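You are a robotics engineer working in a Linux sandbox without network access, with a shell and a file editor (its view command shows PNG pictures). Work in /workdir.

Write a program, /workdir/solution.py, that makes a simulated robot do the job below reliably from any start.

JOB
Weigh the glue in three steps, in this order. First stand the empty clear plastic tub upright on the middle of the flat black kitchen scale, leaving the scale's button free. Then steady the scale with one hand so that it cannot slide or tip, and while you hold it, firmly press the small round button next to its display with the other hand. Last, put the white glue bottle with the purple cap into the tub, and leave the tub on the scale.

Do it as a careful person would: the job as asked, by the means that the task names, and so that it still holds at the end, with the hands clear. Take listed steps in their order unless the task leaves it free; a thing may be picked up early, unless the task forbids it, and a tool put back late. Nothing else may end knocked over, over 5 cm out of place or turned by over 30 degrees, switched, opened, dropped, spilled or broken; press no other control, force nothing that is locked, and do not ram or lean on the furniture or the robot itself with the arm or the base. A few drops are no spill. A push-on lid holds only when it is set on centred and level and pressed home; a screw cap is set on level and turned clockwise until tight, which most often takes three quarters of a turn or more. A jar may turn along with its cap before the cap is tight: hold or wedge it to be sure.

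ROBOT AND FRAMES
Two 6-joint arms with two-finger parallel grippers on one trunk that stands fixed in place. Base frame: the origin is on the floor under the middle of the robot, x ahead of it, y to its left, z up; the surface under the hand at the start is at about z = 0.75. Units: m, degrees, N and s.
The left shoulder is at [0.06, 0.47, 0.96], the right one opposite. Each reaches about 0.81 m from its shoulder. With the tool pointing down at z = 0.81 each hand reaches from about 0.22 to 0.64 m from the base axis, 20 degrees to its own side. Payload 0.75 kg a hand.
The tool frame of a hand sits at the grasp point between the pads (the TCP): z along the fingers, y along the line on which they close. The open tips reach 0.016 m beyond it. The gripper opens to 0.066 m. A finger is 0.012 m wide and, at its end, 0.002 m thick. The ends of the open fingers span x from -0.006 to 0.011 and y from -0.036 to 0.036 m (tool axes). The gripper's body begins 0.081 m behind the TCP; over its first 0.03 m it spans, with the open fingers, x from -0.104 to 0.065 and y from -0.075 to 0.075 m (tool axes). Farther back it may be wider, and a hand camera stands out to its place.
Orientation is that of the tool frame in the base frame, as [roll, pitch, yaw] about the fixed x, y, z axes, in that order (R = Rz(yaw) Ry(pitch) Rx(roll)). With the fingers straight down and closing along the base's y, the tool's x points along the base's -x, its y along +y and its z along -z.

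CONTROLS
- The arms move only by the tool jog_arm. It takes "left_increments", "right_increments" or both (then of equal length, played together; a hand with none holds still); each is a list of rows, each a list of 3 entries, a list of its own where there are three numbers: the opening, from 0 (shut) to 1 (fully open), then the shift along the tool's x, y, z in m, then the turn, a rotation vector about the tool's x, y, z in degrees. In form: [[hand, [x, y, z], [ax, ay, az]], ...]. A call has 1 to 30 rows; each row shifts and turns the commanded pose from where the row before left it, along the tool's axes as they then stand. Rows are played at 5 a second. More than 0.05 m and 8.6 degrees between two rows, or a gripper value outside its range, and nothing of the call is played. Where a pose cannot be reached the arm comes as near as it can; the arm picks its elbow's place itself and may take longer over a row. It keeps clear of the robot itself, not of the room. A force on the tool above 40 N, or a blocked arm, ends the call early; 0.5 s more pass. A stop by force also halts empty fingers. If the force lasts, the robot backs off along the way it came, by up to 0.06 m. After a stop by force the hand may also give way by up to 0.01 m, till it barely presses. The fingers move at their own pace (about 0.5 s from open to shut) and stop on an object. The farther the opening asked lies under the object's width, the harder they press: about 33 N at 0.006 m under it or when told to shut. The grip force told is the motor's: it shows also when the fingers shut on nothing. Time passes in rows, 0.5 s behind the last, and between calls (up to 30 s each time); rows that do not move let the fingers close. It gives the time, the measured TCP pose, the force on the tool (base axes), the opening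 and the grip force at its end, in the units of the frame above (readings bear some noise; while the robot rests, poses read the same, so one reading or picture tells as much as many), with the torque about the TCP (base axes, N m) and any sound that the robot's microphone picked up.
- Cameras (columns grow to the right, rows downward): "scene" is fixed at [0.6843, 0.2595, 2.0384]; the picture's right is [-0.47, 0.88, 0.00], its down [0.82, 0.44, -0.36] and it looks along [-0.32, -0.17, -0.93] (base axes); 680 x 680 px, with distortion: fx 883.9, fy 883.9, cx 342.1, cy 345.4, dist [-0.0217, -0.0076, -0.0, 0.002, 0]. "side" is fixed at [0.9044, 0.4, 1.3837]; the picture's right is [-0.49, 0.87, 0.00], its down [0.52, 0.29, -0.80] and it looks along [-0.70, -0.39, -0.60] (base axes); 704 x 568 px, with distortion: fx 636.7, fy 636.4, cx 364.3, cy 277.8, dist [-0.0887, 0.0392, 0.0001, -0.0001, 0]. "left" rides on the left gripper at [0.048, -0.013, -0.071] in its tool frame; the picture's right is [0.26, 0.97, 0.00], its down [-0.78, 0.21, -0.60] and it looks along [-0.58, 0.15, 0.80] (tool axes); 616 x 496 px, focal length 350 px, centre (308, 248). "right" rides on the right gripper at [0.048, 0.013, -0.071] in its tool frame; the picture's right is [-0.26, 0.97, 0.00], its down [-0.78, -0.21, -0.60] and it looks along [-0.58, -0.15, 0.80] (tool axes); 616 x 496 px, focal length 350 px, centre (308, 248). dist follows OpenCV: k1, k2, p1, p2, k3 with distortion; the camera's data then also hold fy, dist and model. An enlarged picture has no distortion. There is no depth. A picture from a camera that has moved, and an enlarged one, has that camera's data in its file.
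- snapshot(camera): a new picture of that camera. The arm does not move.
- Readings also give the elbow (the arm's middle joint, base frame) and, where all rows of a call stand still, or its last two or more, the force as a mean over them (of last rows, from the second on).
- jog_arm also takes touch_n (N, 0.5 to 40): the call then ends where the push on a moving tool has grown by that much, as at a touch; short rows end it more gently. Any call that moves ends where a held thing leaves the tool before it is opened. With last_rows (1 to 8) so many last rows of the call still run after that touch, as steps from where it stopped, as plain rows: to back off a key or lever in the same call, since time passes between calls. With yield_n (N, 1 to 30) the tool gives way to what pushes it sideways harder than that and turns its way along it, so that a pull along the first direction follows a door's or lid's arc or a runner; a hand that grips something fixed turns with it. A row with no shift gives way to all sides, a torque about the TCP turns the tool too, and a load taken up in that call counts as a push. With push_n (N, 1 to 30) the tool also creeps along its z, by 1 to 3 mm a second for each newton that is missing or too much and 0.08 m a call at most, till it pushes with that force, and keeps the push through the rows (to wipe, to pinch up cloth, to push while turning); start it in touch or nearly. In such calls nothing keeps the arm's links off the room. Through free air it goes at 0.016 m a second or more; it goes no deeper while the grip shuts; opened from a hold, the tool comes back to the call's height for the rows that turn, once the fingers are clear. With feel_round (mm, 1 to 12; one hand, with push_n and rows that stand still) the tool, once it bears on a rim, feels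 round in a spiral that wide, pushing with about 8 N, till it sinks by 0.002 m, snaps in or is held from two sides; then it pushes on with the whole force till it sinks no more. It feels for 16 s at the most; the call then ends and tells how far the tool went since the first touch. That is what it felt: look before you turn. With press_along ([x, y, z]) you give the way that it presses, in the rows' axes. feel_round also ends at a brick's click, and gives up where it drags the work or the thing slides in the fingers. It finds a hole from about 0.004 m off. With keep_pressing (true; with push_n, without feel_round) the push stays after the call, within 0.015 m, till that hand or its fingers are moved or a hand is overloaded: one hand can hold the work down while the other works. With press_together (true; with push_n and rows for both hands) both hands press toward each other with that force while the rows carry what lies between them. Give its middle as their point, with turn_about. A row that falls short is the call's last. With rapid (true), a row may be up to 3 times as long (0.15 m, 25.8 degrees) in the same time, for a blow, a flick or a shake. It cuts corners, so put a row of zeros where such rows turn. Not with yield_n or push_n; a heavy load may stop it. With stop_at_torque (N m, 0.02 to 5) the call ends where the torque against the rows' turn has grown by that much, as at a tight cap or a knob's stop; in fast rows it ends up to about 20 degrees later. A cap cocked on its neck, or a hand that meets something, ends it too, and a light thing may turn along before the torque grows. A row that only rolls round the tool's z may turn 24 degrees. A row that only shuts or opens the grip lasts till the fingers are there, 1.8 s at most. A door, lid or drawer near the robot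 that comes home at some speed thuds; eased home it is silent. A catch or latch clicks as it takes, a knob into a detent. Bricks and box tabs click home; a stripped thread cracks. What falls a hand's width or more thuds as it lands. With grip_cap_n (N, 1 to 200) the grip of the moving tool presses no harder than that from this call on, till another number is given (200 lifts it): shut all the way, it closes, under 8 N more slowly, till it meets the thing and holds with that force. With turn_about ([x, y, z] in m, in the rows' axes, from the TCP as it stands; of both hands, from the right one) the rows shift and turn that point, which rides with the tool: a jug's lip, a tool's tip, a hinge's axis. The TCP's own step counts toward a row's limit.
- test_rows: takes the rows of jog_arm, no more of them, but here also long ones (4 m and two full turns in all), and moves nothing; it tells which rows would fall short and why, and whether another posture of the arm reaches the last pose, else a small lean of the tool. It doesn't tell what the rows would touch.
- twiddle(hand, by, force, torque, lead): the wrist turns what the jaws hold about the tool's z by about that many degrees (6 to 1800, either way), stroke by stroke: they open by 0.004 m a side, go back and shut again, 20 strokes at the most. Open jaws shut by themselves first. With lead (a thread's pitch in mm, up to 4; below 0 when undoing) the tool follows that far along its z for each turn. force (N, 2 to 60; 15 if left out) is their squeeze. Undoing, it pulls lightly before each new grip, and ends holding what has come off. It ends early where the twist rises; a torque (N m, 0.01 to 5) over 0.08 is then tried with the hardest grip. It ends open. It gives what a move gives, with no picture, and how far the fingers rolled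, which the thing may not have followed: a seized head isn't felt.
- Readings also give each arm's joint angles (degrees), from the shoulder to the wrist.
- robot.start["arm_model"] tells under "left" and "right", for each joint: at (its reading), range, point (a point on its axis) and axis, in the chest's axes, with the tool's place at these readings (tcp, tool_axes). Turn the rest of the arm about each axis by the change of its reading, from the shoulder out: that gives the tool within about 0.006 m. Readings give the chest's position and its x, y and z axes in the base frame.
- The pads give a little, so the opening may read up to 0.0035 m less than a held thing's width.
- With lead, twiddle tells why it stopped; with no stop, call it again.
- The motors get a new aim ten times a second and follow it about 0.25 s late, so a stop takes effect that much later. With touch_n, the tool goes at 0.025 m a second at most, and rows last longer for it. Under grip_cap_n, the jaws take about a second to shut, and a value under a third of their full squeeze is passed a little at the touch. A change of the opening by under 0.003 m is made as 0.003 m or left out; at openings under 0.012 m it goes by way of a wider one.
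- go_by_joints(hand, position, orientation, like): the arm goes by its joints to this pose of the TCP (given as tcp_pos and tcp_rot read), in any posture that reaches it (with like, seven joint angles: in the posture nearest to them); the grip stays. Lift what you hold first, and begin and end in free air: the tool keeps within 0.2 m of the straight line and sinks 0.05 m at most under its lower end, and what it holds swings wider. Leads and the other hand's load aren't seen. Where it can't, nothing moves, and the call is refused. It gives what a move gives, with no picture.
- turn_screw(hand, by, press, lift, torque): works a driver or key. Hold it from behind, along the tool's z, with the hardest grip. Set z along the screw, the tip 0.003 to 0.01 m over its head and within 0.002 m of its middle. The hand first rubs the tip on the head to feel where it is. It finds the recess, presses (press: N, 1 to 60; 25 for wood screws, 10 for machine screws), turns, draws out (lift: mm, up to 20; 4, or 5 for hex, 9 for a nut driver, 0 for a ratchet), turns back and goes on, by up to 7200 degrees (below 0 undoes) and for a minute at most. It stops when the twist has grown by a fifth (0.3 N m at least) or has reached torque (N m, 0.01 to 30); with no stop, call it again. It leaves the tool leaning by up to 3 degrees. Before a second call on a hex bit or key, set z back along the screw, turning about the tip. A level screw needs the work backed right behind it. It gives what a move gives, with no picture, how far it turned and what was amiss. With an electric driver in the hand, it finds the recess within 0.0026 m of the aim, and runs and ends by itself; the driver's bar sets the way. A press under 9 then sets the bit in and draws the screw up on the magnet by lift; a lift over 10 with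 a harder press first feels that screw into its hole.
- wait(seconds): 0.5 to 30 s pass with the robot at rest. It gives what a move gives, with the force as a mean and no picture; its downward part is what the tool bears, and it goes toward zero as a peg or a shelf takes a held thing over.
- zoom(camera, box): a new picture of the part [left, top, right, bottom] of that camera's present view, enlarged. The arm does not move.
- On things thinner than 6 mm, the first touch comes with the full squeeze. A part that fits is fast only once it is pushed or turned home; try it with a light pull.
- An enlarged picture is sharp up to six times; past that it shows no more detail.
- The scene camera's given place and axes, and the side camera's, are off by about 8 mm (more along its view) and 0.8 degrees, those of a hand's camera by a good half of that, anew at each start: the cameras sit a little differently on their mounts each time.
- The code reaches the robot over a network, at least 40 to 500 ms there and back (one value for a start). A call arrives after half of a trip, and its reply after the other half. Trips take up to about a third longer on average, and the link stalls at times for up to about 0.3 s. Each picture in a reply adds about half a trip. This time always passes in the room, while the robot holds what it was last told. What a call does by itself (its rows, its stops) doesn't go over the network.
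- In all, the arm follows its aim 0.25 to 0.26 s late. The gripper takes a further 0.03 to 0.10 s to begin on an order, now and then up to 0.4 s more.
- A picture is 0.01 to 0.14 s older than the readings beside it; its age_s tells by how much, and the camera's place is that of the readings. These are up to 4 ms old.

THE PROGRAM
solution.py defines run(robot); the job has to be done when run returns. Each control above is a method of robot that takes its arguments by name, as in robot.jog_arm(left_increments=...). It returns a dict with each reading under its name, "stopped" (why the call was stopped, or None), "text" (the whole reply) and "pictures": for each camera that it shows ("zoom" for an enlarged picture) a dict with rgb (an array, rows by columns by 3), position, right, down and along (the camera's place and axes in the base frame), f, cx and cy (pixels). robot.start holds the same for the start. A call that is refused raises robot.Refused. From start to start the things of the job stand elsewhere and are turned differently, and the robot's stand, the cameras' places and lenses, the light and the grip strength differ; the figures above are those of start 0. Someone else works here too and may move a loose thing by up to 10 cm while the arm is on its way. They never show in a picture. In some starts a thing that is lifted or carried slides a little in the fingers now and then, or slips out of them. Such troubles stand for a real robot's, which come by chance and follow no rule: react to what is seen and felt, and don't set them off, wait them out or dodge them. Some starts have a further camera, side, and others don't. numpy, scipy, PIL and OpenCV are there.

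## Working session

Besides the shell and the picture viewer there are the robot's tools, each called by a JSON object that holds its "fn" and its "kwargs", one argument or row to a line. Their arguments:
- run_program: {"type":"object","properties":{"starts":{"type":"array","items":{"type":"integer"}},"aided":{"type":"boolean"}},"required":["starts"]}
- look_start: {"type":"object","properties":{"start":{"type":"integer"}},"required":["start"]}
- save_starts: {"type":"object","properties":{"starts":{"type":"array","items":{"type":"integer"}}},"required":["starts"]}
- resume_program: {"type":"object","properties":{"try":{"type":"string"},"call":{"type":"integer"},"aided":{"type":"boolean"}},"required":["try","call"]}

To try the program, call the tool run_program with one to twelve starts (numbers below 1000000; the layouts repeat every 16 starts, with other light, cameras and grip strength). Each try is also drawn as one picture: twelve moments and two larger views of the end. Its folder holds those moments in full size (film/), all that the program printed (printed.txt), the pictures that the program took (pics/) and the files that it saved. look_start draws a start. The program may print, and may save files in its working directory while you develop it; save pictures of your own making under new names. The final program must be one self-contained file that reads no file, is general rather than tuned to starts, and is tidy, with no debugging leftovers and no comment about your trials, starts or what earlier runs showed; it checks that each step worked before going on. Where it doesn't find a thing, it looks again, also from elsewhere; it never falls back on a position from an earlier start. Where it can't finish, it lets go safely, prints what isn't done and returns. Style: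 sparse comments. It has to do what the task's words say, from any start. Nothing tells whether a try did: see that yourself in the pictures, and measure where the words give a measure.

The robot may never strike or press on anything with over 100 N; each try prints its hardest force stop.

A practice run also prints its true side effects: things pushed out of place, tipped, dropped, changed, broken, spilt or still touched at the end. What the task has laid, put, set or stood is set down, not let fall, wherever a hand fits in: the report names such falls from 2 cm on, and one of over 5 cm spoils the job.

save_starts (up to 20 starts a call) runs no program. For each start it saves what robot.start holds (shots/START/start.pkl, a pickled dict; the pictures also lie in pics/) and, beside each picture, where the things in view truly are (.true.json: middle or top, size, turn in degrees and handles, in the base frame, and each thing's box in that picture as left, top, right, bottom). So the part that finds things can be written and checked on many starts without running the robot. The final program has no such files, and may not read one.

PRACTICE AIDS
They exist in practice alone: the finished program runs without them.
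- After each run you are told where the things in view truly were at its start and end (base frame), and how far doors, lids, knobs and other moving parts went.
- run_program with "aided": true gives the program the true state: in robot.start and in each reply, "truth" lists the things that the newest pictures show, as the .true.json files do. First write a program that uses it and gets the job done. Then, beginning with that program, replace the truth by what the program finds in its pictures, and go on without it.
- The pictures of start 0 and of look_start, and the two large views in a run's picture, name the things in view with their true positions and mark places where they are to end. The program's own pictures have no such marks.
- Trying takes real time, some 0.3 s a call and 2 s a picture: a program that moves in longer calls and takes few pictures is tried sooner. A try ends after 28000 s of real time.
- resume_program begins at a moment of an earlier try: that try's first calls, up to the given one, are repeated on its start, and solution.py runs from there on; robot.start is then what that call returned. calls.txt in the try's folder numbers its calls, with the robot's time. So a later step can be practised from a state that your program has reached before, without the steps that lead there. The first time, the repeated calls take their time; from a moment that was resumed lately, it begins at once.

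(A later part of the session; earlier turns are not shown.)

```bash
cd /workdir && cat src/a_base.py src/b_view.py src/c_things.py
```

```text
"""Weigh the glue: tub onto the scale, hold the scale and press its button, glue bottle into the tub."""
import copy
import functools
import itertools

import cv2
import numpy as np
from scipy import fft
from scipy.optimize import least_squares
from scipy.spatial.transform import Rotation

UP = np.array([0.0, 0.0, 1.0])
TABLE = 0.75
SIDE = {"left": 1, "right": -1}


class Trouble(Exception):
    """Something went wrong that looking again and starting the step afresh may mend."""


def unit(v):
    v = np.asarray(v, float)
    return v / np.maximum(np.linalg.norm(v, axis=-1, keepdims=True), 1e-12)


def wrap(angle, period=360.0):
    return (angle + period / 2) % period - period / 2


def heading(degrees):
    return np.array([np.cos(np.radians(degrees)), np.sin(np.radians(degrees)), 0.0])


def azimuth(v):
    return np.degrees(np.arctan2(v[1], v[0]))


def turn(rotvec):
    return Rotation.from_rotvec(rotvec, degrees=True).as_matrix()


def rotvec(matrix):
    return Rotation.from_matrix(matrix).as_rotvec(degrees=True)


class Pose:
    def __init__(self, p=(0.0, 0.0, 0.0), R=None):
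        self.p = np.array(p, float)
        self.R = np.eye(3) if R is None else np.array(R, float)

    def __matmul__(self, other):
        return Pose(self.at(other.p), self.R @ other.R)

    def at(self, points):
        return np.asarray(points, float) @ self.R.T + self.p

    def inv(self):
        return Pose(-self.R.T @ self.p, self.R.T)

    def moved(self, shift):
        return Pose(self.p + shift, self.R)

    def turned(self, rv, about):
        Q = turn(rv)
        return Pose(about + Q @ (self.p - about), Q @ self.R)

    @property
    def yaw(self):
        return azimuth(self.R[:, 0])

    @property
    def lean(self):
        return np.degrees(np.arccos(np.clip(self.R[2, 2], -1, 1)))


def standing(x, y, z, yaw):
    return Pose([x, y, z], turn(UP * yaw))


# ---------------------------------------------------------------- pictures

def sample(image, uv):
    flat = np.asarray(uv, np.float32).reshape(-1, 2)
    padded = np.pad(flat, ((0, -len(flat) % 512), (0, 0))).reshape(-1, 512, 2)
    values = cv2.remap(image, padded, None, cv2.INTER_LINEAR, borderMode=cv2.BORDER_REPLICATE)
    return values.reshape(-1, *image.shape[2:])[:len(flat)].reshape(*uv.shape[:-1], *image.shape[2:])


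class View:
    def __init__(self, picture):
        self.rgb = picture["rgb"]
        axes = np.array([picture["right"], picture["down"], picture["along"]], float).T
        self.pose = Pose(picture["position"], Rotation.from_matrix(axes).as_matrix())
        self.f = np.array([picture["f"], picture.get("fy") or picture["f"]])
        self.centre = np.array([picture["cx"], picture["cy"]]) - 0.5
        self.dist = picture.get("dist")
        self.pivot, self.play = self.pose.p, 0.01
        self.smooth = cv2.GaussianBlur(self.rgb.astype(np.float32), (0, 0), 0.8)
        self.clear = np.pad(np.ones(np.array(self.rgb.shape[:2]) - 4, np.float32), 2)

    def project(self, points):
        c = (np.asarray(points, float) - self.pose.p) @ self.pose.R
        x, y = (np.clip(c[..., k] / np.maximum(c[..., 2], 1e-3), -40, 40) for k in (0, 1))
        if self.dist is not None:
            k1, k2, p1, p2, k3 = self.dist
            r2 = np.minimum(x * x + y * y, 1.0)
            gain = 1 + r2 * (k1 + r2 * (k2 + r2 * k3))
            x, y = (x * gain + 2 * p1 * x * y + p2 * (r2 + 2 * x * x),
                    y * gain + p1 * (r2 + 2 * y * y) + 2 * p2 * x * y)
        return np.stack([x, y], -1) * self.f + self.centre

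    def on_plane(self, uv, z):
        n = (np.asarray(uv, float) - self.centre) / self.f
        if self.dist is not None:
            n = cv2.undistortPoints(n.reshape(1, 1, 2), np.eye(3), np.array(self.dist, float)).ravel()
        ray = self.pose.R @ np.r_[n, 1.0]
        return self.pose.p + ray * (z - self.pose.p[2]) / min(ray[2], -1e-3)

    def sees(self, uv):
        return sample(self.clear, uv) > 0.99

    def hide(self, points, margin):
        if ((points - self.pose.p) @ self.pose.R[:, 2]).max() < 0.01:
            return
        mask = np.zeros(self.clear.shape, np.uint8)
        hull = cv2.convexHull(np.round(self.project(points)).astype(np.int32))
        cv2.fillConvexPoly(mask, hull, 1)
        cv2.polylines(mask, [hull], True, 1, 2 * margin + 1)
        self.clear = self.clear * (mask == 0)


# An edge is a row: point (3), tangent (3), colour weights (3). The weights give the contrast of
# the tangent's left side against its right, seen in the picture; all zero means any contrast.
LIGHT, BLUE, GREY, PURPLE, ANY = (0.33, 0.33, 0.33), (-0.3, 0, 1.0), (-1.3, 0, 1.3), (0, -1.0, 1.0), (0, 0, 0)


def line(a, b, count, colour):
    a, b = np.array(a, float), np.array(b, float)
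    t = (np.arange(count)[:, None] + 0.5) / count
    return np.hstack([a + t * (b - a), np.tile(np.r_[unit(b - a), colour], (count, 1))])


def loop(corners, spacing, colour, eye=None):
    """Edges round a closed polygon, evenly spaced (as seen from the eye, if given)."""
    sides = np.roll(corners, -1, axis=0) - corners
    lengths = np.linalg.norm(sides if eye is None else np.cross(sides, unit(corners - eye)), axis=1)
    way = np.r_[0, np.cumsum(lengths)]
    stops = np.arange(spacing / 2, way[-1], spacing)
    k = np.searchsorted(way, stops) - 1
    points = corners[k] + sides[k] * ((stops - way[k]) / lengths[k])[:, None]
    return np.hstack([points, unit(sides[k]), np.tile(colour, (len(k), 1))])


def rounded(length, width, radius, z, centre=(0, 0), steps=8):
    points = []
    for quarter, (sx, sy) in enumerate([(1, 1), (-1, 1), (-1, -1), (1, -1)]):
        middle = np.array([centre[0] + sx * (length / 2 - radius), centre[1] + sy * (width / 2 - radius), z])
        points += [middle + radius * heading(a) for a in 90 * (quarter + np.linspace(0, 1, steps))]
    return np.array(points)


def oval(length, width, z, power=2.0):
    c = np.array([heading(a)[:2] for a in range(0, 360, 10)])
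    return np.c_[np.sign(c) * abs(c) ** (2 / power) * [length / 2, width / 2], np.full(len(c), z)]


def silhouette(view, pose, solid, spacing, colour, behind=()):
    """Edges along a convex solid's outline, less those that lie over the solids in `behind`."""
    def hull(points):
        uv = view.project(pose.at(points)).astype(np.float32)
        order = cv2.convexHull(uv, clockwise=True, returnPoints=False).ravel()
        return order, uv[order]

    edges = loop(solid[hull(solid)[0]], spacing, colour, pose.inv().at(view.pose.p))
    for other in behind:
        shape = hull(other)[1]
        outward = unit(np.roll(shape, -1, axis=0) - shape)[:, ::-1] * [-1, 1]
        offsets = view.project(pose.at(edges[:, :3]))[:, None] - shape
        edges = edges[(offsets * outward).sum(2).max(1) > 0]
    return edges


def trace(view, pose, edges):
    uv = view.project(pose.at(edges[:, :3]))
    tangent = unit(view.project(pose.at(edges[:, :3] + 1e-4 * edges[:, 3:6])) - uv)
    return uv, tangent[:, ::-1] * [1, -1]


def probe(view, uv, normal, colour, reach, breadth):
    """Offset along the normal, and strength, of the likeliest edge near each point; lines under the breadth don't count."""
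    wide = int(2 * breadth)
    steps = 0.5 * np.arange(-int(2 * reach) - wide - 2, int(2 * reach) + wide + 3)
    spots = uv[:, None] + steps[None, :, None] * normal[:, None]
    along = normal[:, None, ::-1] * [1, -1]
    profile = sum(sample(view.smooth, spots + k * along) for k in (-2, 0, 2)) / 3

    def contrast(half):
        change = (np.roll(profile, -half, 1) - np.roll(profile, half, 1)) / (profile.mean(1, keepdims=True) + 6)
        signed = np.einsum("nsc,nc->ns", change, colour)
        return np.maximum(np.where(colour.any(1)[:, None], signed, np.linalg.norm(change, axis=2) * 0.6), 0)

    sharp, inner = contrast(3) * view.sees(spots), slice(wide + 1, -wide - 1)
    left, middle, right = (np.roll(sharp, k, 1)[:, inner] for k in (1, 0, -1))
    strength, steps = np.minimum(middle, contrast(wide)[:, inner]), steps[inner]
    merit = (middle >= left) * (middle > right) * strength / (strength + 0.25) * np.exp(-0.5 * (steps / reach) ** 2)
    pick = np.arange(len(uv)), merit.argmax(1)
    bend = np.minimum(left + right - 2 * middle, -1e-6)[pick]
    offset = steps[pick[1]] + np.clip(0.25 * (left - right)[pick] / bend, -0.5, 0.5)
    return offset, strength[pick] * (merit[pick] > 0)


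def align(view, model, place, spread, reaches):
    """Fit the pose place(x) to the picture's edges; x has a normal prior with this spread.

    Returns x, the share of the visible edges that were found, and the share that was visible."""
    spread = np.array(spread, float)
    x = np.zeros(len(spread))
    for reach in (*reaches, 0):
        pose = place(x * spread)
        edges = model(view, pose)
        uv, normal = trace(view, pose, edges)
        seen = view.sees(uv)
        if seen.sum() < 12:
            return x * spread, 0.0, 0.0
        edges, uv, normal = edges[seen], uv[seen], normal[seen]
        offset, strength = probe(view, uv, normal, edges[:, 6:], reach or 2 * reaches[-1], 2.5 * reaches[-1])
        trust = np.clip((strength - 0.04) / 0.1, 0, 1)
        if not reach:
            return x * spread, float(np.mean(trust * np.exp(-(offset / reaches[-1]) ** 2))), float(seen.mean())
        moved = [view.project(place((x + step) * spread).at(edges[:, :3])) for step in 1e-3 * np.eye(len(x))]
        slope = np.einsum("knc,nc->nk", np.array(moved) - uv, normal) / 1e-3
        step = np.zeros(len(x))
        for width in (1.0, 0.6, 0.35, 0.35):
            weight = trust / (1 + ((offset - slope @ step) / (width * reach)) ** 2) ** 2 / (0.6 * reach) ** 2
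            weighted = slope.T * weight
            step = np.linalg.solve(weighted @ slope + np.eye(len(x)), weighted @ offset - x)
        x = x + step


def overhead_matches(view, z, edges, period, middle, span, count):
    """Best places (x, y, yaw) for flat edges in the picture, rectified onto the plane at height z."""
    cell = 0.002
    xs, ys = (middle[k] + np.arange(-span[k] - 0.15, span[k] + 0.15, cell) for k in (0, 1))
    uv = view.project(np.dstack([*np.meshgrid(xs, ys), np.full((len(ys), len(xs)), z)]))
    flat = np.log(cv2.GaussianBlur(sample(view.smooth, uv), (0, 0), 0.8) + 6)
    seen = cv2.erode(view.sees(uv).astype(np.uint8), np.ones((5, 5)))
    size = [fft.next_fast_len(n) for n in seen.shape]
    layers = []
    for colour in np.unique(edges[:, 6:], axis=0):
        gy, gx = np.gradient(flat @ colour.astype(np.float32))
        slope = np.dstack([gx, gy]) * (seen / np.sqrt(gx * gx + gy * gy + 0.05 ** 2))[..., None]
        slope = cv2.GaussianBlur(slope.astype(np.float32), (0, 0), 1.0)
        layers.append((fft.fft2(slope[..., 0] + 1j * slope[..., 1], size), edges[(edges[:, 6:] == colour).all(1)]))
    best, best_yaw = np.full(seen.shape, -np.inf), np.zeros(seen.shape)
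    for yaw in np.arange(0, period, 4.0):
        spin, total = np.exp(1j * np.radians(yaw)), 0
        for spectrum, part in layers:
            at = (part[:, 0] + 1j * part[:, 1]) * spin / cell
            stencil = np.zeros(size, np.complex64)
            np.add.at(stencil, (np.round(at.imag).astype(int), np.round(at.real).astype(int)),
                      1j * spin * (part[:, 3] + 1j * part[:, 4]))
            total = total + spectrum * np.conj(fft.fft2(stencil))
        score = fft.ifft2(total).real[:len(ys), :len(xs)]
        best_yaw[score > best] = yaw
        best = np.maximum(best, score)
    best[abs(ys - middle[1]) > span[1]] = -np.inf
    best[:, abs(xs - middle[0]) > span[0]] = -np.inf
    found = []
    for _ in range(count):
        row, column = np.unravel_index(best.argmax(), best.shape)
        if best[row, column] > 0:
            found.append(standing(xs[column], ys[row], 0, best_yaw[row, column]))
        best[max(row - 6, 0):row + 7, max(column - 6, 0):column + 7] = -np.inf
    return found


# ---------------------------------------------------------------- the things (origin: middle of the foot)

SCALE_TOP = 0.018
PAN = np.array([0.0, 0.018, SCALE_TOP])
BUTTON = np.array([0.055, -0.086, SCALE_TOP + 0.003])
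HOLD = np.array([-0.064, -0.085, SCALE_TOP])
DISPLAY = rounded(0.060, 0.0243, 0.0001, SCALE_TOP, (0, -0.0868), 2)
SCALE_RIM = rounded(0.169, 0.22, 0.018, SCALE_TOP)
SCALE_MARKS = np.vstack([
    loop(DISPLAY, 0.002, LIGHT),
    line(BUTTON + [0.0038, 0.0045, 0], BUTTON + [-0.0038, 0.0045, 0], 4, LIGHT),
    line(BUTTON + [-0.001, 0.002, 0], BUTTON + [-0.001, -0.0045, 0], 3, LIGHT),
    line(BUTTON + [0.001, -0.0045, 0], BUTTON + [0.001, 0.002, 0], 3, LIGHT)])
SCALE_EDGES = loop(SCALE_RIM, 0.006, GREY)

TUB_HEIGHT, TUB_FLOOR = 0.07, 0.003
TUB_RIM = rounded(0.19, 0.13, 0.0262, 0.069)
TUB_LIP = np.vstack([TUB_RIM, TUB_RIM - [0, 0, 0.0013]])
TUB_WALL = np.vstack([rounded(0.1824, 0.1224, 0.0224, 0.0677), rounded(0.172, 0.112, 0.0222, 0.004),
                      rounded(0.160, 0.100, 0.016, 0.0)])

BOTTLE_BODY = np.vstack([oval(0.0616, 0.0376, 0.0, 2.6), oval(0.066, 0.0424, 0.004, 2.6), oval(0.066, 0.0424, 0.0945, 2.6),
                         oval(0.0608, 0.0384, 0.102, 2.6), oval(0.020, 0.020, 0.133)])
COLLAR = np.vstack([oval(0.0292, 0.0292, 0.133), oval(0.0292, 0.0292, 0.148)])
NOZZLE = np.vstack([oval(0.016, 0.016, 0.148), oval(0.0065, 0.0065, 0.175)])
CAP = np.array([0.0, 0.0, 0.146])


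def scale_edges(view, pose):
    eye = pose.inv().at(view.pose.p)
    far = np.einsum("nc,nc->n", np.cross(SCALE_EDGES[:, 3:6], UP), eye - SCALE_EDGES[:, :3]) < 0
    return np.vstack([SCALE_MARKS, SCALE_EDGES[far]])


def tub_edges(view, pose):
    return np.vstack([silhouette(view, pose, TUB_LIP, 0.005, BLUE, [TUB_WALL]),
                      silhouette(view, pose, TUB_WALL, 0.005, BLUE, [TUB_LIP])])


def bottle_edges(view, pose):
    in_front = [BOTTLE_BODY] if pose.inv().at(view.pose.p)[2] < COLLAR[0, 2] else []
    return np.vstack([silhouette(view, pose, BOTTLE_BODY, 0.003, ANY, [COLLAR, NOZZLE]),
                      silhouette(view, pose, COLLAR, 0.002, PURPLE, [NOZZLE, *in_front]),
                      silhouette(view, pose, NOZZLE, 0.002, PURPLE, [COLLAR, *in_front])])


def cap_spots(view):
    r, g, b = np.moveaxis(np.log(view.smooth + 6), 2, 0)
    mask = ((b - g > 0.28) & (b - r > -0.12) & (r - g > 0.1) & (view.clear > 0)).astype(np.uint8)
    _, _, stats, centres = cv2.connectedComponentsWithStats(cv2.morphologyEx(mask, cv2.MORPH_OPEN, np.ones((3, 3))))
    return sorted(zip(stats[1:, cv2.CC_STAT_AREA], centres[1:]), key=lambda spot: -spot[0])


def scale_guesses(view, near, span):
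    edges = np.vstack([SCALE_MARKS, SCALE_EDGES])
    return [g.moved(UP * near[2]) for g in overhead_matches(view, near[2] + SCALE_TOP, edges, 360, near, span, 3)]


def tub_guesses(view, near, span):
    edges = loop(TUB_RIM, 0.004, BLUE)
    return [g.moved(UP * near[2]) for g in overhead_matches(view, near[2] + TUB_HEIGHT, edges, 180, near, span, 4)]


def bottle_guesses(view, near, span):
    """Upright, leaning and lying poses that put the cap on a purple spot."""
    attitudes = [turn(UP * yaw) for yaw in range(0, 180, 30)]
    attitudes += [turn(UP * yaw) @ turn([lean, 0, 0]) for lean in (90, 55) for yaw in range(0, 360, 15)]
    guesses = []
    for (area, uv), axes in itertools.product(cap_spots(view)[:4], attitudes):
        cap = view.on_plane(uv, near[2] - ((BOTTLE.points - CAP) @ axes[2]).min())
        size = np.sqrt(area) * np.linalg.norm(cap - view.pose.p) / view.f[0]
        guess = Pose(cap - axes @ CAP, axes)
        if 0.015 < size < 0.05 and (abs(guess.at(BOTTLE.middle) - near)[:2] < span).all():
            guesses.append(guess)
    return guesses


class Thing:
    def __init__(self, name, edges, guesses, solids, tolerance=0.0006, **shape):
        self.name, self.edges, self.guesses, self.solids = name, edges, guesses, solids
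        self.tolerance, self.shape = tolerance, shape
        self.points = np.vstack(solids)
        self.middle = UP * self.points[:, 2].max() / 2

    def blocks(self, pose):
        return [Block(solid.min(0), solid.max(0), pose, **self.shape) for solid in self.solids]

    def bounds(self, pose, margin):
        points = pose.at(self.points)
        return points + np.sign(points - pose.at(self.middle)) * margin

    def foot(self, pose):
        points = pose.at(self.points)
        lowest = points[:, 2].min()
        return np.r_[points[points[:, 2] < lowest + 0.003].mean(0)[:2], lowest]

    def fit(self, view, guess, slack=0.012, tip=0.01, rise=0.008, spin=12.0):
        """Refine a guess that may be off by `slack` sideways, `rise` in height, `tip` in lean and `spin` in yaw."""
        middle, tip = guess.at(self.middle), tip if guess.lean < 20 else 8.0

        def place(x):
            return guess.turned(x[3:6], middle).moved(x[:3]).turned([x[6], x[7], 0], view.pivot)

        pixels = view.f[0] / np.linalg.norm(middle - view.pose.p)
        reaches = np.clip(pixels * np.geomspace(slack, self.tolerance, 8), 1.5, 40)
        x, found, seen = align(view, self.edges, place, [slack, slack, rise, tip, tip, spin, view.play, view.play], reaches)
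        return Sighting(place(x), found, seen)

    def match(self, view, guess, **freedom):
        """Like fit, but it starts again round about when the outline has caught on other edges."""
        best = self.fit(view, guess, **freedom)
        for angle in range(0, 360, 45):
            if best.found < 0.88:
                best = best_of([best, self.fit(view, guess.moved(0.012 * heading(angle)), **{**freedom, "slack": 0.006})])
        return best

    def search(self, view, near, span, **freedom):
        return best_of(self.fit(view, guess, **freedom) for guess in self.guesses(view, near, np.ones(2) * span))


class Sighting:
    def __init__(self, pose, found, seen):
        self.pose, self.found, self.seen = pose, found, seen
        self.merit = found * min(seen / 0.4, 1.0) ** 0.4


def best_of(sightings):
    return max(sightings, key=lambda sighting: sighting.merit, default=Sighting(Pose(), 0.0, 0.0))


SCALE = Thing("scale", scale_edges, scale_guesses, [np.vstack([SCALE_RIM, SCALE_RIM * [1, 1, 0]])], radius=0.018)
TUB = Thing("tub", tub_edges, tub_guesses, [np.vstack([TUB_LIP, TUB_WALL])], radius=0.026, wall=0.008)
BOTTLE = Thing("glue bottle", bottle_edges, bottle_guesses, [BOTTLE_BODY, np.vstack([COLLAR, NOZZLE])], 0.0009, radius=0.014)
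THINGS = [SCALE, TUB, BOTTLE]
```

```bash
cd /workdir && cat src/d_camera.py src/e_arm.py src/f_rig.py
```

```text
# ---------------------------------------------------------------- hand cameras

FULL = 0.066
TIP = np.array([0.0034, 0.0, 0.016])


def nominal_mount(hand):
    s = SIDE[hand]
    axes = np.array([[0.256 * s, 0.9667, 0], [-0.7757, 0.2057 * s, -0.5967], [-0.5768, 0.1528 * s, 0.8025]])
    return Pose([0.048, -0.0127 * s, -0.0703], Rotation.from_matrix(axes.T).as_matrix())


def finger_edges(opening):
    near, far = np.array([0.0085, 0.0004, 0.0162]), np.array([-0.0016, -0.0003, 0.0162])
    edges = np.vstack([line(near, near + 0.035 * np.array([0.202, 0.434, -1]), 24, ANY),
                       line(far, far + 0.05 * np.array([-0.351, 0.096, -1]), 24, ANY),
                       line([near[0], far[1], far[2]], far, 8, ANY)])
    edges[:, 1] += opening / 2
    return np.vstack([edges, edges * [1, -1, 1, 1, -1, 1, 1, 1, 1]])


def hide_fingers(view, tool, opening):
    blade = [[0.0085, 0, 0.0165], [-0.0016, 0, 0.0165], [0.020, 0.005, -0.04], [0.020, 0.026, -0.04],
             [-0.0215, 0.005, -0.04], [-0.0215, 0.026, -0.04]]
    root = [[x, y, z] for x in (-0.02, 0.022) for y in (0.003, 0.04) for z in (-0.034, -0.05)]
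    for part in (blade, root):
        for s in (1, -1):
            view.hide(tool.at((np.array(part) + [0, opening / 2, 0]) * [1, s, 1]), 4)


def calibrate_mount(hand, shots):
    """The camera's true place on the gripper, from the open fingers' outline in (picture, opening) pairs."""
    nominal = nominal_mount(hand)
    across = np.arange(-0.01, 0.0101, 0.0005)
    shifts = np.stack(np.meshgrid(across, across, np.arange(-0.022, 0.0221, 0.002)), -1).reshape(-1, 3) @ nominal.R.T
    views, score = [], 0
    for picture, opening in shots:
        view, edges = View(picture), finger_edges(opening)[::2]
        view.pose = nominal
        gy, gx = np.gradient(np.log(view.smooth + 6), axis=(0, 1))
        xx, yy, xy = (cv2.GaussianBlur(g.sum(2), (0, 0), 1.2) for g in (gx * gx, gy * gy, gx * gy))
        grain = np.dstack([xx - yy, 2 * xy]) / (xx + yy + 0.03 ** 2)[..., None]
        nx, ny = trace(view, Pose(), edges)[1].T
        uv = view.project(edges[None, :, :3] - shifts[:, None])
        score = score + (sample(grain, uv) * np.c_[nx * nx - ny * ny, 2 * nx * ny]).sum(2).mean(1)
        views.append((view, finger_edges(opening)))
    start = Pose(-shifts[score.argmax()])

    def place(x):
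        return start.turned(x[3:], nominal.p).moved(x[:3])

    fits = [align(view, lambda *_: edges, place, [0.003] * 3 + [0.4] * 3, (5, 3, 2, 1.5, 1.5)) for view, edges in views]
    weights = np.array([found for _, found, _ in fits]) ** 4 + 1e-9
    return place(np.average([x for x, _, _ in fits], 0, weights)).inv() @ nominal


# ---------------------------------------------------------------- arm geometry

SHOULDER = {hand: np.array([0.06, 0.47 * s, 0.96]) for hand, s in SIDE.items()}
UPPER_ARM, FOREARM, WRIST = 0.306, 0.300, 0.200
DEAD_BAND = np.array([0.2, 1.1, 0.35])
DOWN = np.diag([-1.0, 1.0, -1.0])


def hand_axes(facing, forward=0.0, leftward=0.0):
    """Tool axes with the camera facing this azimuth and the fingers leaning forward and to its left."""
    return turn(UP * facing) @ turn([leftward, -forward, 0]) @ DOWN


def hand_angles(R):
    top = -R[:, 2]
    swing = unit(np.cross(UP, top)) * np.degrees(np.arccos(np.clip(top[2], -1, 1)))
    facing = azimuth((turn(swing).T @ R @ DOWN)[:, 0])
    lean = turn(-UP * facing) @ swing
    return np.array([facing, -lean[1], lean[0]])


def posture(hand, tool):
    """Elbow, wrist and strain of the arm at this tool pose; a strain over 1 is out of reach."""
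    wrist = tool.at([0, 0, -WRIST])
    span = wrist - SHOULDER[hand]
    length, out = np.linalg.norm(span), unit(span)
    across = unit(np.cross(UP, out))
    along = min((UPPER_ARM ** 2 - FOREARM ** 2 + length ** 2) / (2 * length), UPPER_ARM)
    elbow = SHOULDER[hand] + along * out + np.sqrt(UPPER_ARM ** 2 - along ** 2) * np.cross(out, across)
    fore, fingers = unit(wrist - elbow), tool.R[:, 2]
    hinge = unit(np.cross(fore, fingers))
    bend = np.degrees(np.arccos(np.clip(fore @ fingers, -1, 1)))
    roll = np.degrees(np.arccos(np.clip(hinge @ across, -1, 1)))
    spin = np.degrees(np.arccos(np.clip(hinge @ tool.R[:, 1], -1, 1)))
    strain = max((length - 0.49) / 0.102, (0.26 - length) / 0.08, (bend - 95) / 24, (40 - bend) / 24,
                 (roll - 60) / 70, (spin - 90) / 72, 0)
    return elbow, wrist, strain


def main_joints(hand, tool):
    """The arm's azimuth, the upper arm's elevation and the elbow's angle."""
    elbow, wrist, _ = posture(hand, tool)
    swing = azimuth(wrist - SHOULDER[hand])
    upper, fore = (azimuth([v @ heading(swing), v[2]]) for v in (elbow - SHOULDER[hand], wrist - elbow))
    return np.array([swing, upper, fore - upper])


def bent(hand, tool, angles):
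    """The tool pose with the arm's six joints turned on by these angles."""
    elbow, wrist, _ = posture(hand, tool)
    shoulder, fore, fingers = SHOULDER[hand], unit(wrist - elbow), tool.R[:, 2]
    hinge = unit(np.cross(wrist - shoulder, UP))
    axes = np.array([UP, hinge, hinge, fore, unit(np.cross(fingers, fore)), fingers]) * np.reshape(angles, (6, 1))
    for axis, point in zip(axes[::-1], (wrist, wrist, wrist, elbow, shoulder, shoulder)):
        tool = tool.turned(axis, point)
    return tool


def joint_offsets(looks, yaw):
    """The scale's pose and each arm's true less its read joint angles, from (hand, reading, scale in tool) looks.

    The offsets are taken to be a few degrees, and to shift a hand in a usual posture by a few millimetres only."""
    def unpack(x):
        return standing(x[0], x[1], TABLE, yaw + x[2]), dict(zip(SIDE, x[3:].reshape(2, 6)))

    def residuals(x):
        scale, offsets = unpack(x)
        parts = [x[2:3] / 0.6, x[3:] / 2.5]
        for hand, angles in offsets.items():
            usual = Pose(SHOULDER[hand] + [0.38, 0, -0.08], hand_axes(0, 10))
            parts.append((bent(hand, usual, angles).p - usual.p) / 0.0025)
        for hand, reading, seen in looks:
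            pose = bent(hand, reading, offsets[hand]) @ seen
            parts += [(pose.p - scale.p) / 0.002, rotvec(pose.R @ scale.R.T) / 0.8]
        return np.concatenate(parts)

    result = least_squares(residuals, np.r_[0.4, np.zeros(14)], x_scale="jac")
    note('joint offsets', result.cost, result.x)  # DEV
    if result.cost > 40:
        raise Trouble("the hands' views of the scale do not agree")
    return unpack(result.x)


def glide(hand, a, b, step, swing, pivot=(0, 0, 0)):
    """Poses from a to b; the tool point `pivot` goes straight and the wrist never spins through its limit."""
    def angles(tool):
        values, arm = hand_angles(tool.R), azimuth(tool.at([0, 0, -WRIST]) - SHOULDER[hand])
        return np.r_[arm + wrap(values[0] - arm), values[1:]]

    first, last, start, end = angles(a), angles(b), a.at(pivot), b.at(pivot)
    angle = np.linalg.norm(last - first)
    way = np.linalg.norm(end - start) + np.radians(angle) * np.linalg.norm(pivot)
    count = int(np.ceil(max(way / step, angle / swing, 1)))
    poses = []
    for t in np.arange(1, count + 1) / count:
        R = hand_axes(*(first + t * (last - first)))
        poses.append(Pose(start + t * (end - start) - R @ pivot, R))
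    return poses


class Block:
    """A box whose upright edges may be rounded; with a wall thickness, only its upright walls."""

    def __init__(self, low, high, pose=Pose(), radius=0.0, wall=1.0):
        self.pose, self.half = pose @ Pose(np.add(low, high) / 2), abs(np.subtract(high, low)) / 2
        self.radius, self.wall = radius, wall

    def gaps(self, points):
        def combined(a, b):
            return np.hypot(np.maximum(a, 0), np.maximum(b, 0)) + np.minimum(np.maximum(a, b), 0)

        beyond = abs((points - self.pose.p) @ self.pose.R) - self.half
        outside = combined(beyond[..., 0] + self.radius, beyond[..., 1] + self.radius) - self.radius
        return combined(np.maximum(outside, -outside - self.wall), beyond[..., 2])

    def skin(self, spacing):
        ticks = [np.linspace(-h, h, int(np.ceil(2 * h / spacing)) + 1) for h in self.half]
        grid = np.stack(np.meshgrid(*ticks), -1).reshape(-1, 3)
        return self.pose.at(grid[(abs(grid) > self.half - 1e-9).any(1)])

    def placed(self, pose):
        return Block(-self.half, self.half, pose @ self.pose, self.radius)


def gap(points, blocks):
    return min((block.gaps(points).min() for block in blocks), default=1.0)


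GRIPPER = [Block([-0.030, -0.075, -0.112], [0.034, 0.075, -0.081]),
           Block([-0.110, -0.026, -0.145], [-0.050, 0.026, -0.088]),
           Block([-0.060, -0.015, -0.135], [-0.020, 0.015, -0.100]),
           Block([0.034, -0.022, -0.095], [0.066, 0.022, -0.066]),
           Block([-0.032, -0.034, -0.225], [0.032, 0.034, -0.112])]
GRIPPER_SKIN = np.vstack([block.skin(0.016) for block in GRIPPER])
PLATFORM = Block([-0.3, -0.62, 0.76], [0.19, 0.62, 0.835])


def finger_blocks(opening):
    slices = [(0.016, -0.002, -0.008, 0.012, 0.008), (-0.002, -0.02, -0.014, 0.016, 0.016),
              (-0.02, -0.04, -0.021, 0.021, 0.025), (-0.04, -0.081, -0.027, 0.027, 0.036)]
    return [Block([back, s * opening / 2, low], [front, s * (opening / 2 + thick), high])
            for high, low, back, front, thick in slices for s in (1, -1)]


@functools.cache
def hand_skin(opening):
    return np.vstack([GRIPPER_SKIN] + [block.skin(0.016) for block in finger_blocks(opening)[2:]])


def hand_blocks(hand, tool, opening):
    elbow, wrist, _ = posture(hand, tool)
    blocks = [block.placed(tool) for block in GRIPPER + finger_blocks(opening)]
    for a, b in ((SHOULDER[hand] - 0.13 * UP, SHOULDER[hand]), (SHOULDER[hand], elbow), (elbow, wrist)):
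        axes = Rotation.align_vectors([b - a], [UP])[0].as_matrix()
        blocks.append(Block([-0.04, -0.04, -0.03], [0.04, 0.04, np.linalg.norm(b - a) + 0.03], Pose(a, axes)))
    return blocks


# ---------------------------------------------------------------- the robot

class Arm:
    """One arm. Its poses are the readings, corrected by its joints' offsets."""

    def __init__(self, rig, hand):
        self.rig, self.hand = rig, hand
        self.grip, self.width, self.held = 1.0, FULL, Pose()
        self.mount, self.offsets, self.lead = nominal_mount(hand), np.zeros(6), np.zeros(3)
        self.rest = Pose([0.30, 0.60 * SIDE[hand], 1.08], hand_axes(20 * SIDE[hand]))

    def read(self, name):
        return self.rig.readings[f"{self.hand}_{name}"]

    @property
    def reading(self):
        return Pose(self.read("tcp_pos"), Rotation.from_euler("xyz", self.read("tcp_rot"), degrees=True).as_matrix())

    @property
    def pose(self):
        return bent(self.hand, self.reading, self.offsets)

    @property
    def opening(self):
        return max(self.read("opening"), 0.0)

    @property
    def holds(self):
        return self.grip == 0 and self.opening > 0.001

    def blocks(self):
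        return hand_blocks(self.hand, self.pose, self.opening)

    def command(self, pose, lead):
        return bent(self.hand, pose, np.r_[lead, 0, 0, 0] - self.offsets)

    def play(self, poses, **options):
        """Run through these poses. Friction holds each joint back, so the commands lead in the way that it is to turn."""
        joints = [main_joints(self.hand, pose) for pose in (self.pose, *poses)]
        lead, last, rows = self.lead, self.command(self.pose, self.lead), []
        for pose, change in zip(poses, wrap(np.diff(joints, axis=0))):
            lead = np.clip(lead + 8 * change, -DEAD_BAND, DEAD_BAND)
            aim = self.command(pose, lead)
            shift, spin = aim.p - last.p, rotvec(last.R.T @ aim.R)
            count = int(max(np.linalg.norm(shift) / 0.049, np.linalg.norm(spin) / 8.5)) + 1
            for k in range(count):
                axes = last.R @ turn(spin * k / count)
                rows.append([self.grip, (axes.T @ shift / count).tolist(), (spin / count).tolist()])
            last = aim
        for first in range(0, len(rows), 30):
            self.rig.readings = self.rig.call("jog_arm", **{f"{self.hand}_increments": rows[first:first + 30]}, **options)
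            if self.rig.readings["stopped"]:
                self.lead = np.zeros(3)
                raise Trouble(f"the {self.hand} arm was {self.rig.readings['stopped']}")
        lag = 0 if "push_n" in options else wrap(joints[-1] - main_joints(self.hand, self.pose))
        self.lead = np.clip(lead + lag, -DEAD_BAND, DEAD_BAND)
        note('        miss', self.pose.p - poses[-1].p, 'lead', self.lead)  # DEV

    def route(self, goals, step, pivot=(0, 0, 0)):
        return [pose for a, b in zip([self.pose, *goals], goals)
                for pose in glide(self.hand, a, b, step, min(300 * step, 7.5), pivot)]

    def go(self, *goals, step=0.04, within=0.03, limit=0.045, pivot=(0, 0, 0)):
        """Move through the goals, then make up for the joints' lag till the last is nearly met."""
        for _ in range(4):
            self.play(self.route(goals, step, pivot))
            miss = np.linalg.norm(goals[-1].p - self.pose.p)
            if miss > limit:
                raise Trouble(f"the {self.hand} arm did not get through")
            if miss < within:
                break
            goals, step = goals[-1:], min(step, 0.015)

    def push(self, way, force, rows, **options):
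        self.play([self.pose.moved(0.002 * way)] * rows, push_n=force, press_along=(self.reading.R.T @ way).tolist(), **options)

    def land(self):
        """Sink gently till the hand or its load bears on something."""
        for _ in range(16):
            before = self.pose.p[2]
            self.push(-UP, 3, 10)
            if before - self.pose.p[2] < 0.006:
                break

    def set_grip(self, grip):
        if grip != self.grip:
            self.grip = grip
            self.play([self.pose] * 2)
            self.width = self.opening

    def has_slid(self):
        """Whether the fingers have come onto a thinner part of the load since this was last asked."""
        before, self.width = self.width, min(self.width, self.opening)
        return self.width < before - 0.006


class Rig:
    def __init__(self, robot):
        self.robot, self.readings = robot, robot.start
        self.arms = {hand: Arm(self, hand) for hand in SIDE}
        self.fixed = {name: Pose() for name in ("scene", "side") if name in robot.start["pictures"]}
        self.frames = {name: View(picture) for name, picture in robot.start["pictures"].items()}

    def call(self, control, **arguments):
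        try:
            return getattr(self.robot, control)(**arguments)
        except self.robot.Refused as refusal:
            raise Trouble(f"{control} was refused: {refusal}") from refusal

    def other(self, arm):
        return next(a for a in self.arms.values() if a is not arm)

    def box_round(self, camera, points):
        """The part of a camera's picture that holds these points, or None if that is most of it."""
        frame = self.frames[camera]
        if camera in self.arms:
            frame.pose = self.arms[camera].pose @ self.arms[camera].mount
        else:
            points = self.fixed[camera].inv().at(points)
        size, uv = np.array(frame.clear.shape[::-1]), frame.project(points)
        low, high = np.clip(uv.min(0), 0, size), np.clip(uv.max(0), 0, size)
        half = np.maximum((high - low) / 2, size.min() / 10)
        middle = np.clip((low + high) / 2, half, size - half)
        if (2 * half / size).max() < 0.8:
            return [int(v) for v in (*(middle - half), *(middle + half))]
        return None

    def picture(self, camera, box=None):
        if box:
            return self.call("zoom", camera=camera, box=box)["pictures"]["zoom"]
        return self.call("snapshot", camera=camera)["pictures"][camera]

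    def view(self, camera, points=None):
        """A new picture in the common frame, enlarged round the points, with the arms masked out."""
        view, arm = View(self.picture(camera, points is not None and self.box_round(camera, points))), self.arms.get(camera)
        if arm:
            tool = bent(camera, view.pose @ nominal_mount(camera).inv(), arm.offsets)
            view.pose, view.pivot, view.play = tool @ arm.mount, tool.p, 0.8
            hide_fingers(view, tool, arm.opening)
        else:
            view.pose = self.fixed[camera] @ view.pose
        for block in (b for a in self.arms.values() if a is not arm for b in a.blocks()):
            view.hide(block.skin(1.0), 3)
        return view
```

```bash
cd /workdir && cat src/g_plan.py src/h_bench.py
```

```text
# ---------------------------------------------------------------- choosing poses

BENCH_TOP = Block([0.2, -1.0, 0.7], [1.0, 1.0, TABLE - 0.005])
BENCH_BACK = Block([0.62, -1.0, 0.7], [1.0, 1.0, TABLE + 0.08])
FURNITURE = [PLATFORM, BENCH_TOP, BENCH_BACK]
AWKWARD = 60.0
DICE = np.random.default_rng(0)


def cheapest(options):
    return min(options, key=lambda option: option[0])


def effort(hand, poses, opening, obstacles, room=0.03):
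    """How awkward these tool poses are, by the arm's strain and its nearness to obstacles."""
    total = 0.0
    for pose in poses:
        elbow, wrist, strain = posture(hand, pose)
        if strain > 1:
            total += 100 * strain
            continue
        nearest = min(gap(pose.at(hand_skin(round(opening, 2))), FURNITURE + obstacles),
                      gap(np.linspace(wrist, elbow, 8), obstacles) - 0.04)
        total += 2 * strain ** 2 + 6 * strain ** 8 + (max(room - nearest, 0) / 0.008) ** 3
    return total


def unseen(hand, tool, opening, points, blocks=()):
    """The share of the points that the hand's camera would miss from this pose."""
    camera = tool @ nominal_mount(hand)
    x, y, z = camera.inv().at(points).T
    missed = (abs(x) > 0.82 * z) | (abs(y) > 0.66 * z)
    rays = points + unit(camera.p - points) * np.linspace(0.01, 1, 24)[:, None, None] * z[:, None]
    for block in [*blocks, *(finger.placed(tool) for finger in finger_blocks(opening))]:
        missed |= (block.gaps(rays) < 0).any(0)
    return missed.mean()


def vantage(hand, points, obstacles, whim, screens=(), side=0):
    """A tool pose from which the hand's camera has a good view of the points. A whim adds chance to the costs."""
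    target, options = points.mean(0), []
    outward = azimuth(target - SHOULDER[hand])
    for swing, slope, distance in itertools.product(range(-60, 61, 20), (38, 50, 62, 74), (0.3, 0.35, 0.4)):
        axes = hand_axes(outward + swing - 12 * SIDE[hand], 68 - slope)
        eye = target + distance * (np.sin(np.radians(slope)) * UP - np.cos(np.radians(slope)) * heading(outward + swing))
        tool = Pose(eye - axes @ nominal_mount(hand).p, axes)
        cost = effort(hand, [tool], FULL, obstacles, 0.05) + 15 * unseen(hand, tool, FULL, points, screens)
        cost += ((swing - side) / 40) ** 2 + ((slope - 50) / 25) ** 2 + 8 * distance + (max(0.96 - tool.p[2], 0) / 0.04) ** 2
        options.append((cost + whim * DICE.random(), tool))
    return cheapest(options)[1]


def backed(tool, distance):
    return tool.moved(-distance * tool.R[:, 2])


def detour(arm, goal, obstacles):
    """The easiest way to the goal: straight, or over the things on the table."""
    def raised(tool, height, pull):
        rise = max(height - tool.p[2], 0)
        inward = heading(azimuth(SHOULDER[arm.hand] - tool.p))
        return tool.moved(rise * UP + pull * inward * min(np.linalg.norm(SHOULDER[arm.hand] - tool.p) / 0.5, 1) ** 4)

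    def cost(way):
        poses = arm.route(way, 0.03)
        return effort(arm.hand, poses, arm.opening, obstacles, 0.04) + 0.3 * len(poses)

    levels = list(itertools.product((0.9, 0.97, 1.04), (0.0, 0.05, 0.1)))
    ways = [[goal]] + [[raised(arm.pose, *level), raised(goal, *level), goal] for level in levels]
    return min(ways, key=cost)


def tub_grips():
    """Pinches on the middle of each wall, tipped a little so that the tub hangs level."""
    for (inward, distance), along, forward in itertools.product(
            [(0, 0.09), (90, 0.06), (180, 0.09), (270, 0.06)], (1, -1), range(-30, 31, 10)):
        axes = turn(np.cross(heading(inward), UP) * 7) @ hand_axes(inward - 90 * along, forward)
        yield Pose(UP * 0.056 - distance * heading(inward), axes), (forward / 25) ** 2 + 25 * (distance - 0.06)


def bottle_grips():
    """Across the flat of the body, which holds best, or else on the cap's collar."""
    for facing, askew, forward in itertools.product((0, 180), range(-24, 25, 8), (40, 47, 55)):
        yield Pose(UP * 0.078, hand_axes(facing + askew, forward)), (askew / 12) ** 2 + ((forward - 40) / 15) ** 2
    for facing, forward in itertools.product(range(0, 360, 15), (-60, -45, -30, 15, 30, 45, 60, 70)):
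        yield Pose(UP * 0.139, hand_axes(facing, forward)), 20 + min(((forward - 25) / 20) ** 2, 6)


def tip_on(point, axes):
    """The tool pose that puts the lowest part of the shut fingertips on this point."""
    lowest = TIP + [np.clip(-0.02 * axes[2, 0], -0.004, 0.004), 0, 0]
    return Pose(point - axes @ lowest, axes)


def bearing(hand, tool):
    """The way to command a soft arm so that it pushes straight down and does not skid outward."""
    return unit(0.35 * heading(azimuth(SHOULDER[hand] - tool.p)) - UP)


def press_poses(scale, obstacles, whim):
    """The holding hand and its pose, then the pressing hand and its pose."""
    def ranked(hand, spot):
        options = []
        for facing, forward, leftward in itertools.product(range(0, 360, 20), range(-30, 31, 10), range(-30, 31, 10)):
            lean = np.hypot(forward, leftward)
            tool = tip_on(scale.at(spot), hand_axes(facing, forward, leftward))
            if lean < 37 and posture(hand, tool)[2] < 1 and unseen(hand, backed(tool, 0.03), 0, scale.at(DISPLAY)) < 0.3:
                cost = effort(hand, [tool, backed(tool, 0.06)], 0, obstacles, 0.02)
                cost += effort(hand, [tool.moved(0.02 * bearing(hand, tool))], 0, [], 0.008) + (lean / 30) ** 2
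                options.append((cost + whim * DICE.random(), tool))
        return sorted(options, key=lambda option: option[0])[:50]

    holder, presser = ("left", "right") if scale.at(HOLD)[1] > scale.at(BUTTON)[1] else ("right", "left")
    best, presses = (AWKWARD, None, None), ranked(presser, BUTTON)
    for hold_cost, hold in ranked(holder, HOLD):
        blocks = hand_blocks(holder, hold, 0)
        for press_cost, press in presses:
            if hold_cost + press_cost < best[0]:
                cost = hold_cost + press_cost + (max(0.05 - gap(press.at(hand_skin(0)), blocks), 0) / 0.015) ** 3
                best = cheapest([best, (cost, hold, press)])
    note('press plan', best[0])  # DEV
    if best[1] is None:
        raise Trouble("there is no room for both hands at the scale")
    return holder, best[1], presser, best[2]


# ---------------------------------------------------------------- keeping track of the things

SURE = 0.6
WORK_AREA, WORK_SPAN = np.array([0.42, 0.0, TABLE]), np.array([0.24, 0.56])


def upright(pose):
    return standing(*pose.p, pose.yaw)


class Bench:
    def __init__(self, rig):
        self.rig, self.places = rig, {}

    def obstacles(self, arm, but=None):
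        things = [block for thing, pose in self.places.items() if thing is not but for block in thing.blocks(pose)]
        return things + self.rig.other(arm).blocks()

    def free_spot(self, thing, near):
        """The nearest place on the table where the thing can stand clear of the others."""
        others = [block for other, pose in self.places.items() if other is not thing for block in other.blocks(pose)]
        spots = [standing(np.clip(near.p[0], 0.28, 0.45), near.p[1] + shift, TABLE, near.yaw)
                 for shift in sorted(np.arange(-0.24, 0.25, 0.03), key=abs)]
        return max(spots, key=lambda spot: min(gap(spot.at(thing.points), others), 0.04))

    def masked(self, view, thing):
        """The view without the things that may stand on this one."""
        view = copy.copy(view)
        for cover in THINGS[THINGS.index(thing) + 1:]:
            if cover in self.places:
                view.hide(self.places[cover].at(cover.points), 3)
        return view

    def find(self, view, thing, guess, span, **freedom):
        view = self.masked(view, thing)
        sighting = thing.match(view, guess, **freedom)
        if sighting.found < 0.8:
            near = np.r_[guess.at(thing.middle)[:2], thing.foot(guess)[2]]
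            sighting = best_of([sighting, thing.search(view, near, span, **freedom)])
        if 0.2 < sighting.found < 0.75 and thing is not SCALE:
            tilted = thing.match(view, sighting.pose, **{**freedom, "tip": 8.0})
            sighting = tilted if tilted.merit > sighting.merit + 0.1 else sighting
        report(self, thing, sighting, view, guess, freedom)  # DEV
        return sighting

    def look(self, camera, thing, guess, span=0.03, **freedom):
        return self.find(self.rig.view(camera, thing.bounds(guess, span)), thing, guess, span, **freedom)

    def support(self, thing, point):
        """The height of what a thing would stand on at this point."""
        for base, top in ((TUB, TUB_FLOOR), (SCALE, SCALE_TOP)):
            place = self.places.get(base)
            if THINGS.index(base) < THINGS.index(thing) and place:
                if (abs(place.inv().at(point)) < base.points.max(0))[:2].all():
                    return place.p[2] + top
        return TABLE

    def scan(self, camera, things):
        """Search a camera's whole picture, and check each thing in an enlarged one; returns the things not found."""
        view, missing = self.rig.view(camera), list(things)
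        for thing in reversed(things):
            sighting = thing.fit(view, self.places[thing]) if thing in self.places else best_of([])
            if sighting.merit < 0.75:
                sighting = best_of([sighting, thing.search(view, WORK_AREA, WORK_SPAN, rise=0.02)])
            if sighting.merit > 0.35:
                sighting = self.look(camera, thing, sighting.pose, rise=0.02)
            if sighting.merit > SURE:
                self.places[thing] = sighting.pose
                missing.remove(thing)
        for thing in (thing for thing in things if thing not in missing):
            place = self.places[thing]
            foot, ray = thing.foot(place), place.at(thing.middle) - view.pose.p
            self.places[thing] = place.moved(ray * (self.support(thing, foot) - foot[2]) / ray[2])
        return missing

    def first_sight(self, arm):
        """The arm's reading and the scale in its tool frame, while the camera's aim may still be well off."""
        place = self.places[SCALE]
        view = self.masked(self.rig.view(arm.hand, SCALE.bounds(place, 0.05)), SCALE)
        eye, best, seen = view.pose, best_of([]), None
        for tilt in [0 * UP] + [5 * heading(angle) for angle in range(0, 360, 60)]:
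            if best.found < 0.85:
                view.pose, view.play = eye.turned(tilt, view.pivot), 4.0
                sighting = SCALE.search(view, place.p, 0.06)
                report(self, SCALE, sighting, view, place, {})  # DEV
                if sighting.merit > best.merit:
                    best, seen = sighting, arm.mount @ view.pose.inv() @ sighting.pose
        if best.merit < SURE:
            raise Trouble(f"the {arm.hand} hand does not see the scale")
        return arm.hand, eye @ arm.mount.inv(), seen

    def locate(self, arm, thing, guess, spot, leeway, **freedom):
        """A thing's pose as this hand sees it; the given spot on it has to be within the leeway of the guess."""
        sighting = self.look(arm.hand, thing, guess, leeway + 0.005, **freedom)
        pose = sighting.pose
        if thing is not SCALE and abs((guess.inv() @ pose).yaw) > 90:
            pose = pose @ standing(0, 0, 0, 180)
        if sighting.found < 0.55 or sighting.seen < 0.1 or np.linalg.norm(pose.at(spot) - guess.at(spot)) > leeway:
            raise Trouble(f"the {thing.name} is not where it was")
        return pose

    def see_load(self, view, arm, thing):
        """Find how the load hangs now: it may have slid or swung. The less of it shows, the less its distance is trusted."""
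        place = arm.pose @ arm.held
        slid = [place.moved(-drop * UP) for drop in np.arange(0.015, 0.1, 0.015)]
        swung = [arm.pose @ Pose(R=turn([0, angle, 0])) @ arm.held for angle in range(-90, 91, 10) if angle]
        best = thing.match(view, place, tip=4, spin=8)
        if best.merit < 0.72:
            other = best_of(thing.fit(view, guess, tip=4, spin=8) for guess in slid + swung)
            best = other if other.merit > best.merit + 0.1 else best
        report(self, thing, best, view, place, dict(tip=4, spin=8))  # DEV
        if best.merit > SURE:
            ray = unit(best.pose.at(thing.middle) - view.pose.p)
            deeper = (place.at(thing.middle) - best.pose.at(thing.middle)) @ ray
            self.places[thing] = best.pose.moved(ray * np.clip(deeper, -0.015, 0.015) * (1 - best.seen))
            arm.held = arm.pose.inv() @ self.places[thing]

    def watch(self, arm, thing, base):
        """See from the other hand where the base stands, and how the load hangs over it."""
        for span in (0.03, 0.13):
            points = np.vstack([base.bounds(self.places[base], span), thing.bounds(self.places[thing], 0.03)])
            view = self.rig.view(self.rig.other(arm).hand, points)
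            sighting = self.find(view, base, upright(self.places[base]), span)
            if sighting.merit > SURE:
                level = rotvec(upright(sighting.pose).R @ sighting.pose.R.T)
                self.places[base] = sighting.pose.turned(level, view.pivot)
                view.pose, view.play = view.pose.turned(level, view.pivot), 0.01
                return self.see_load(view, arm, thing)
        raise Trouble(f"the {base.name} is not where it was")
```

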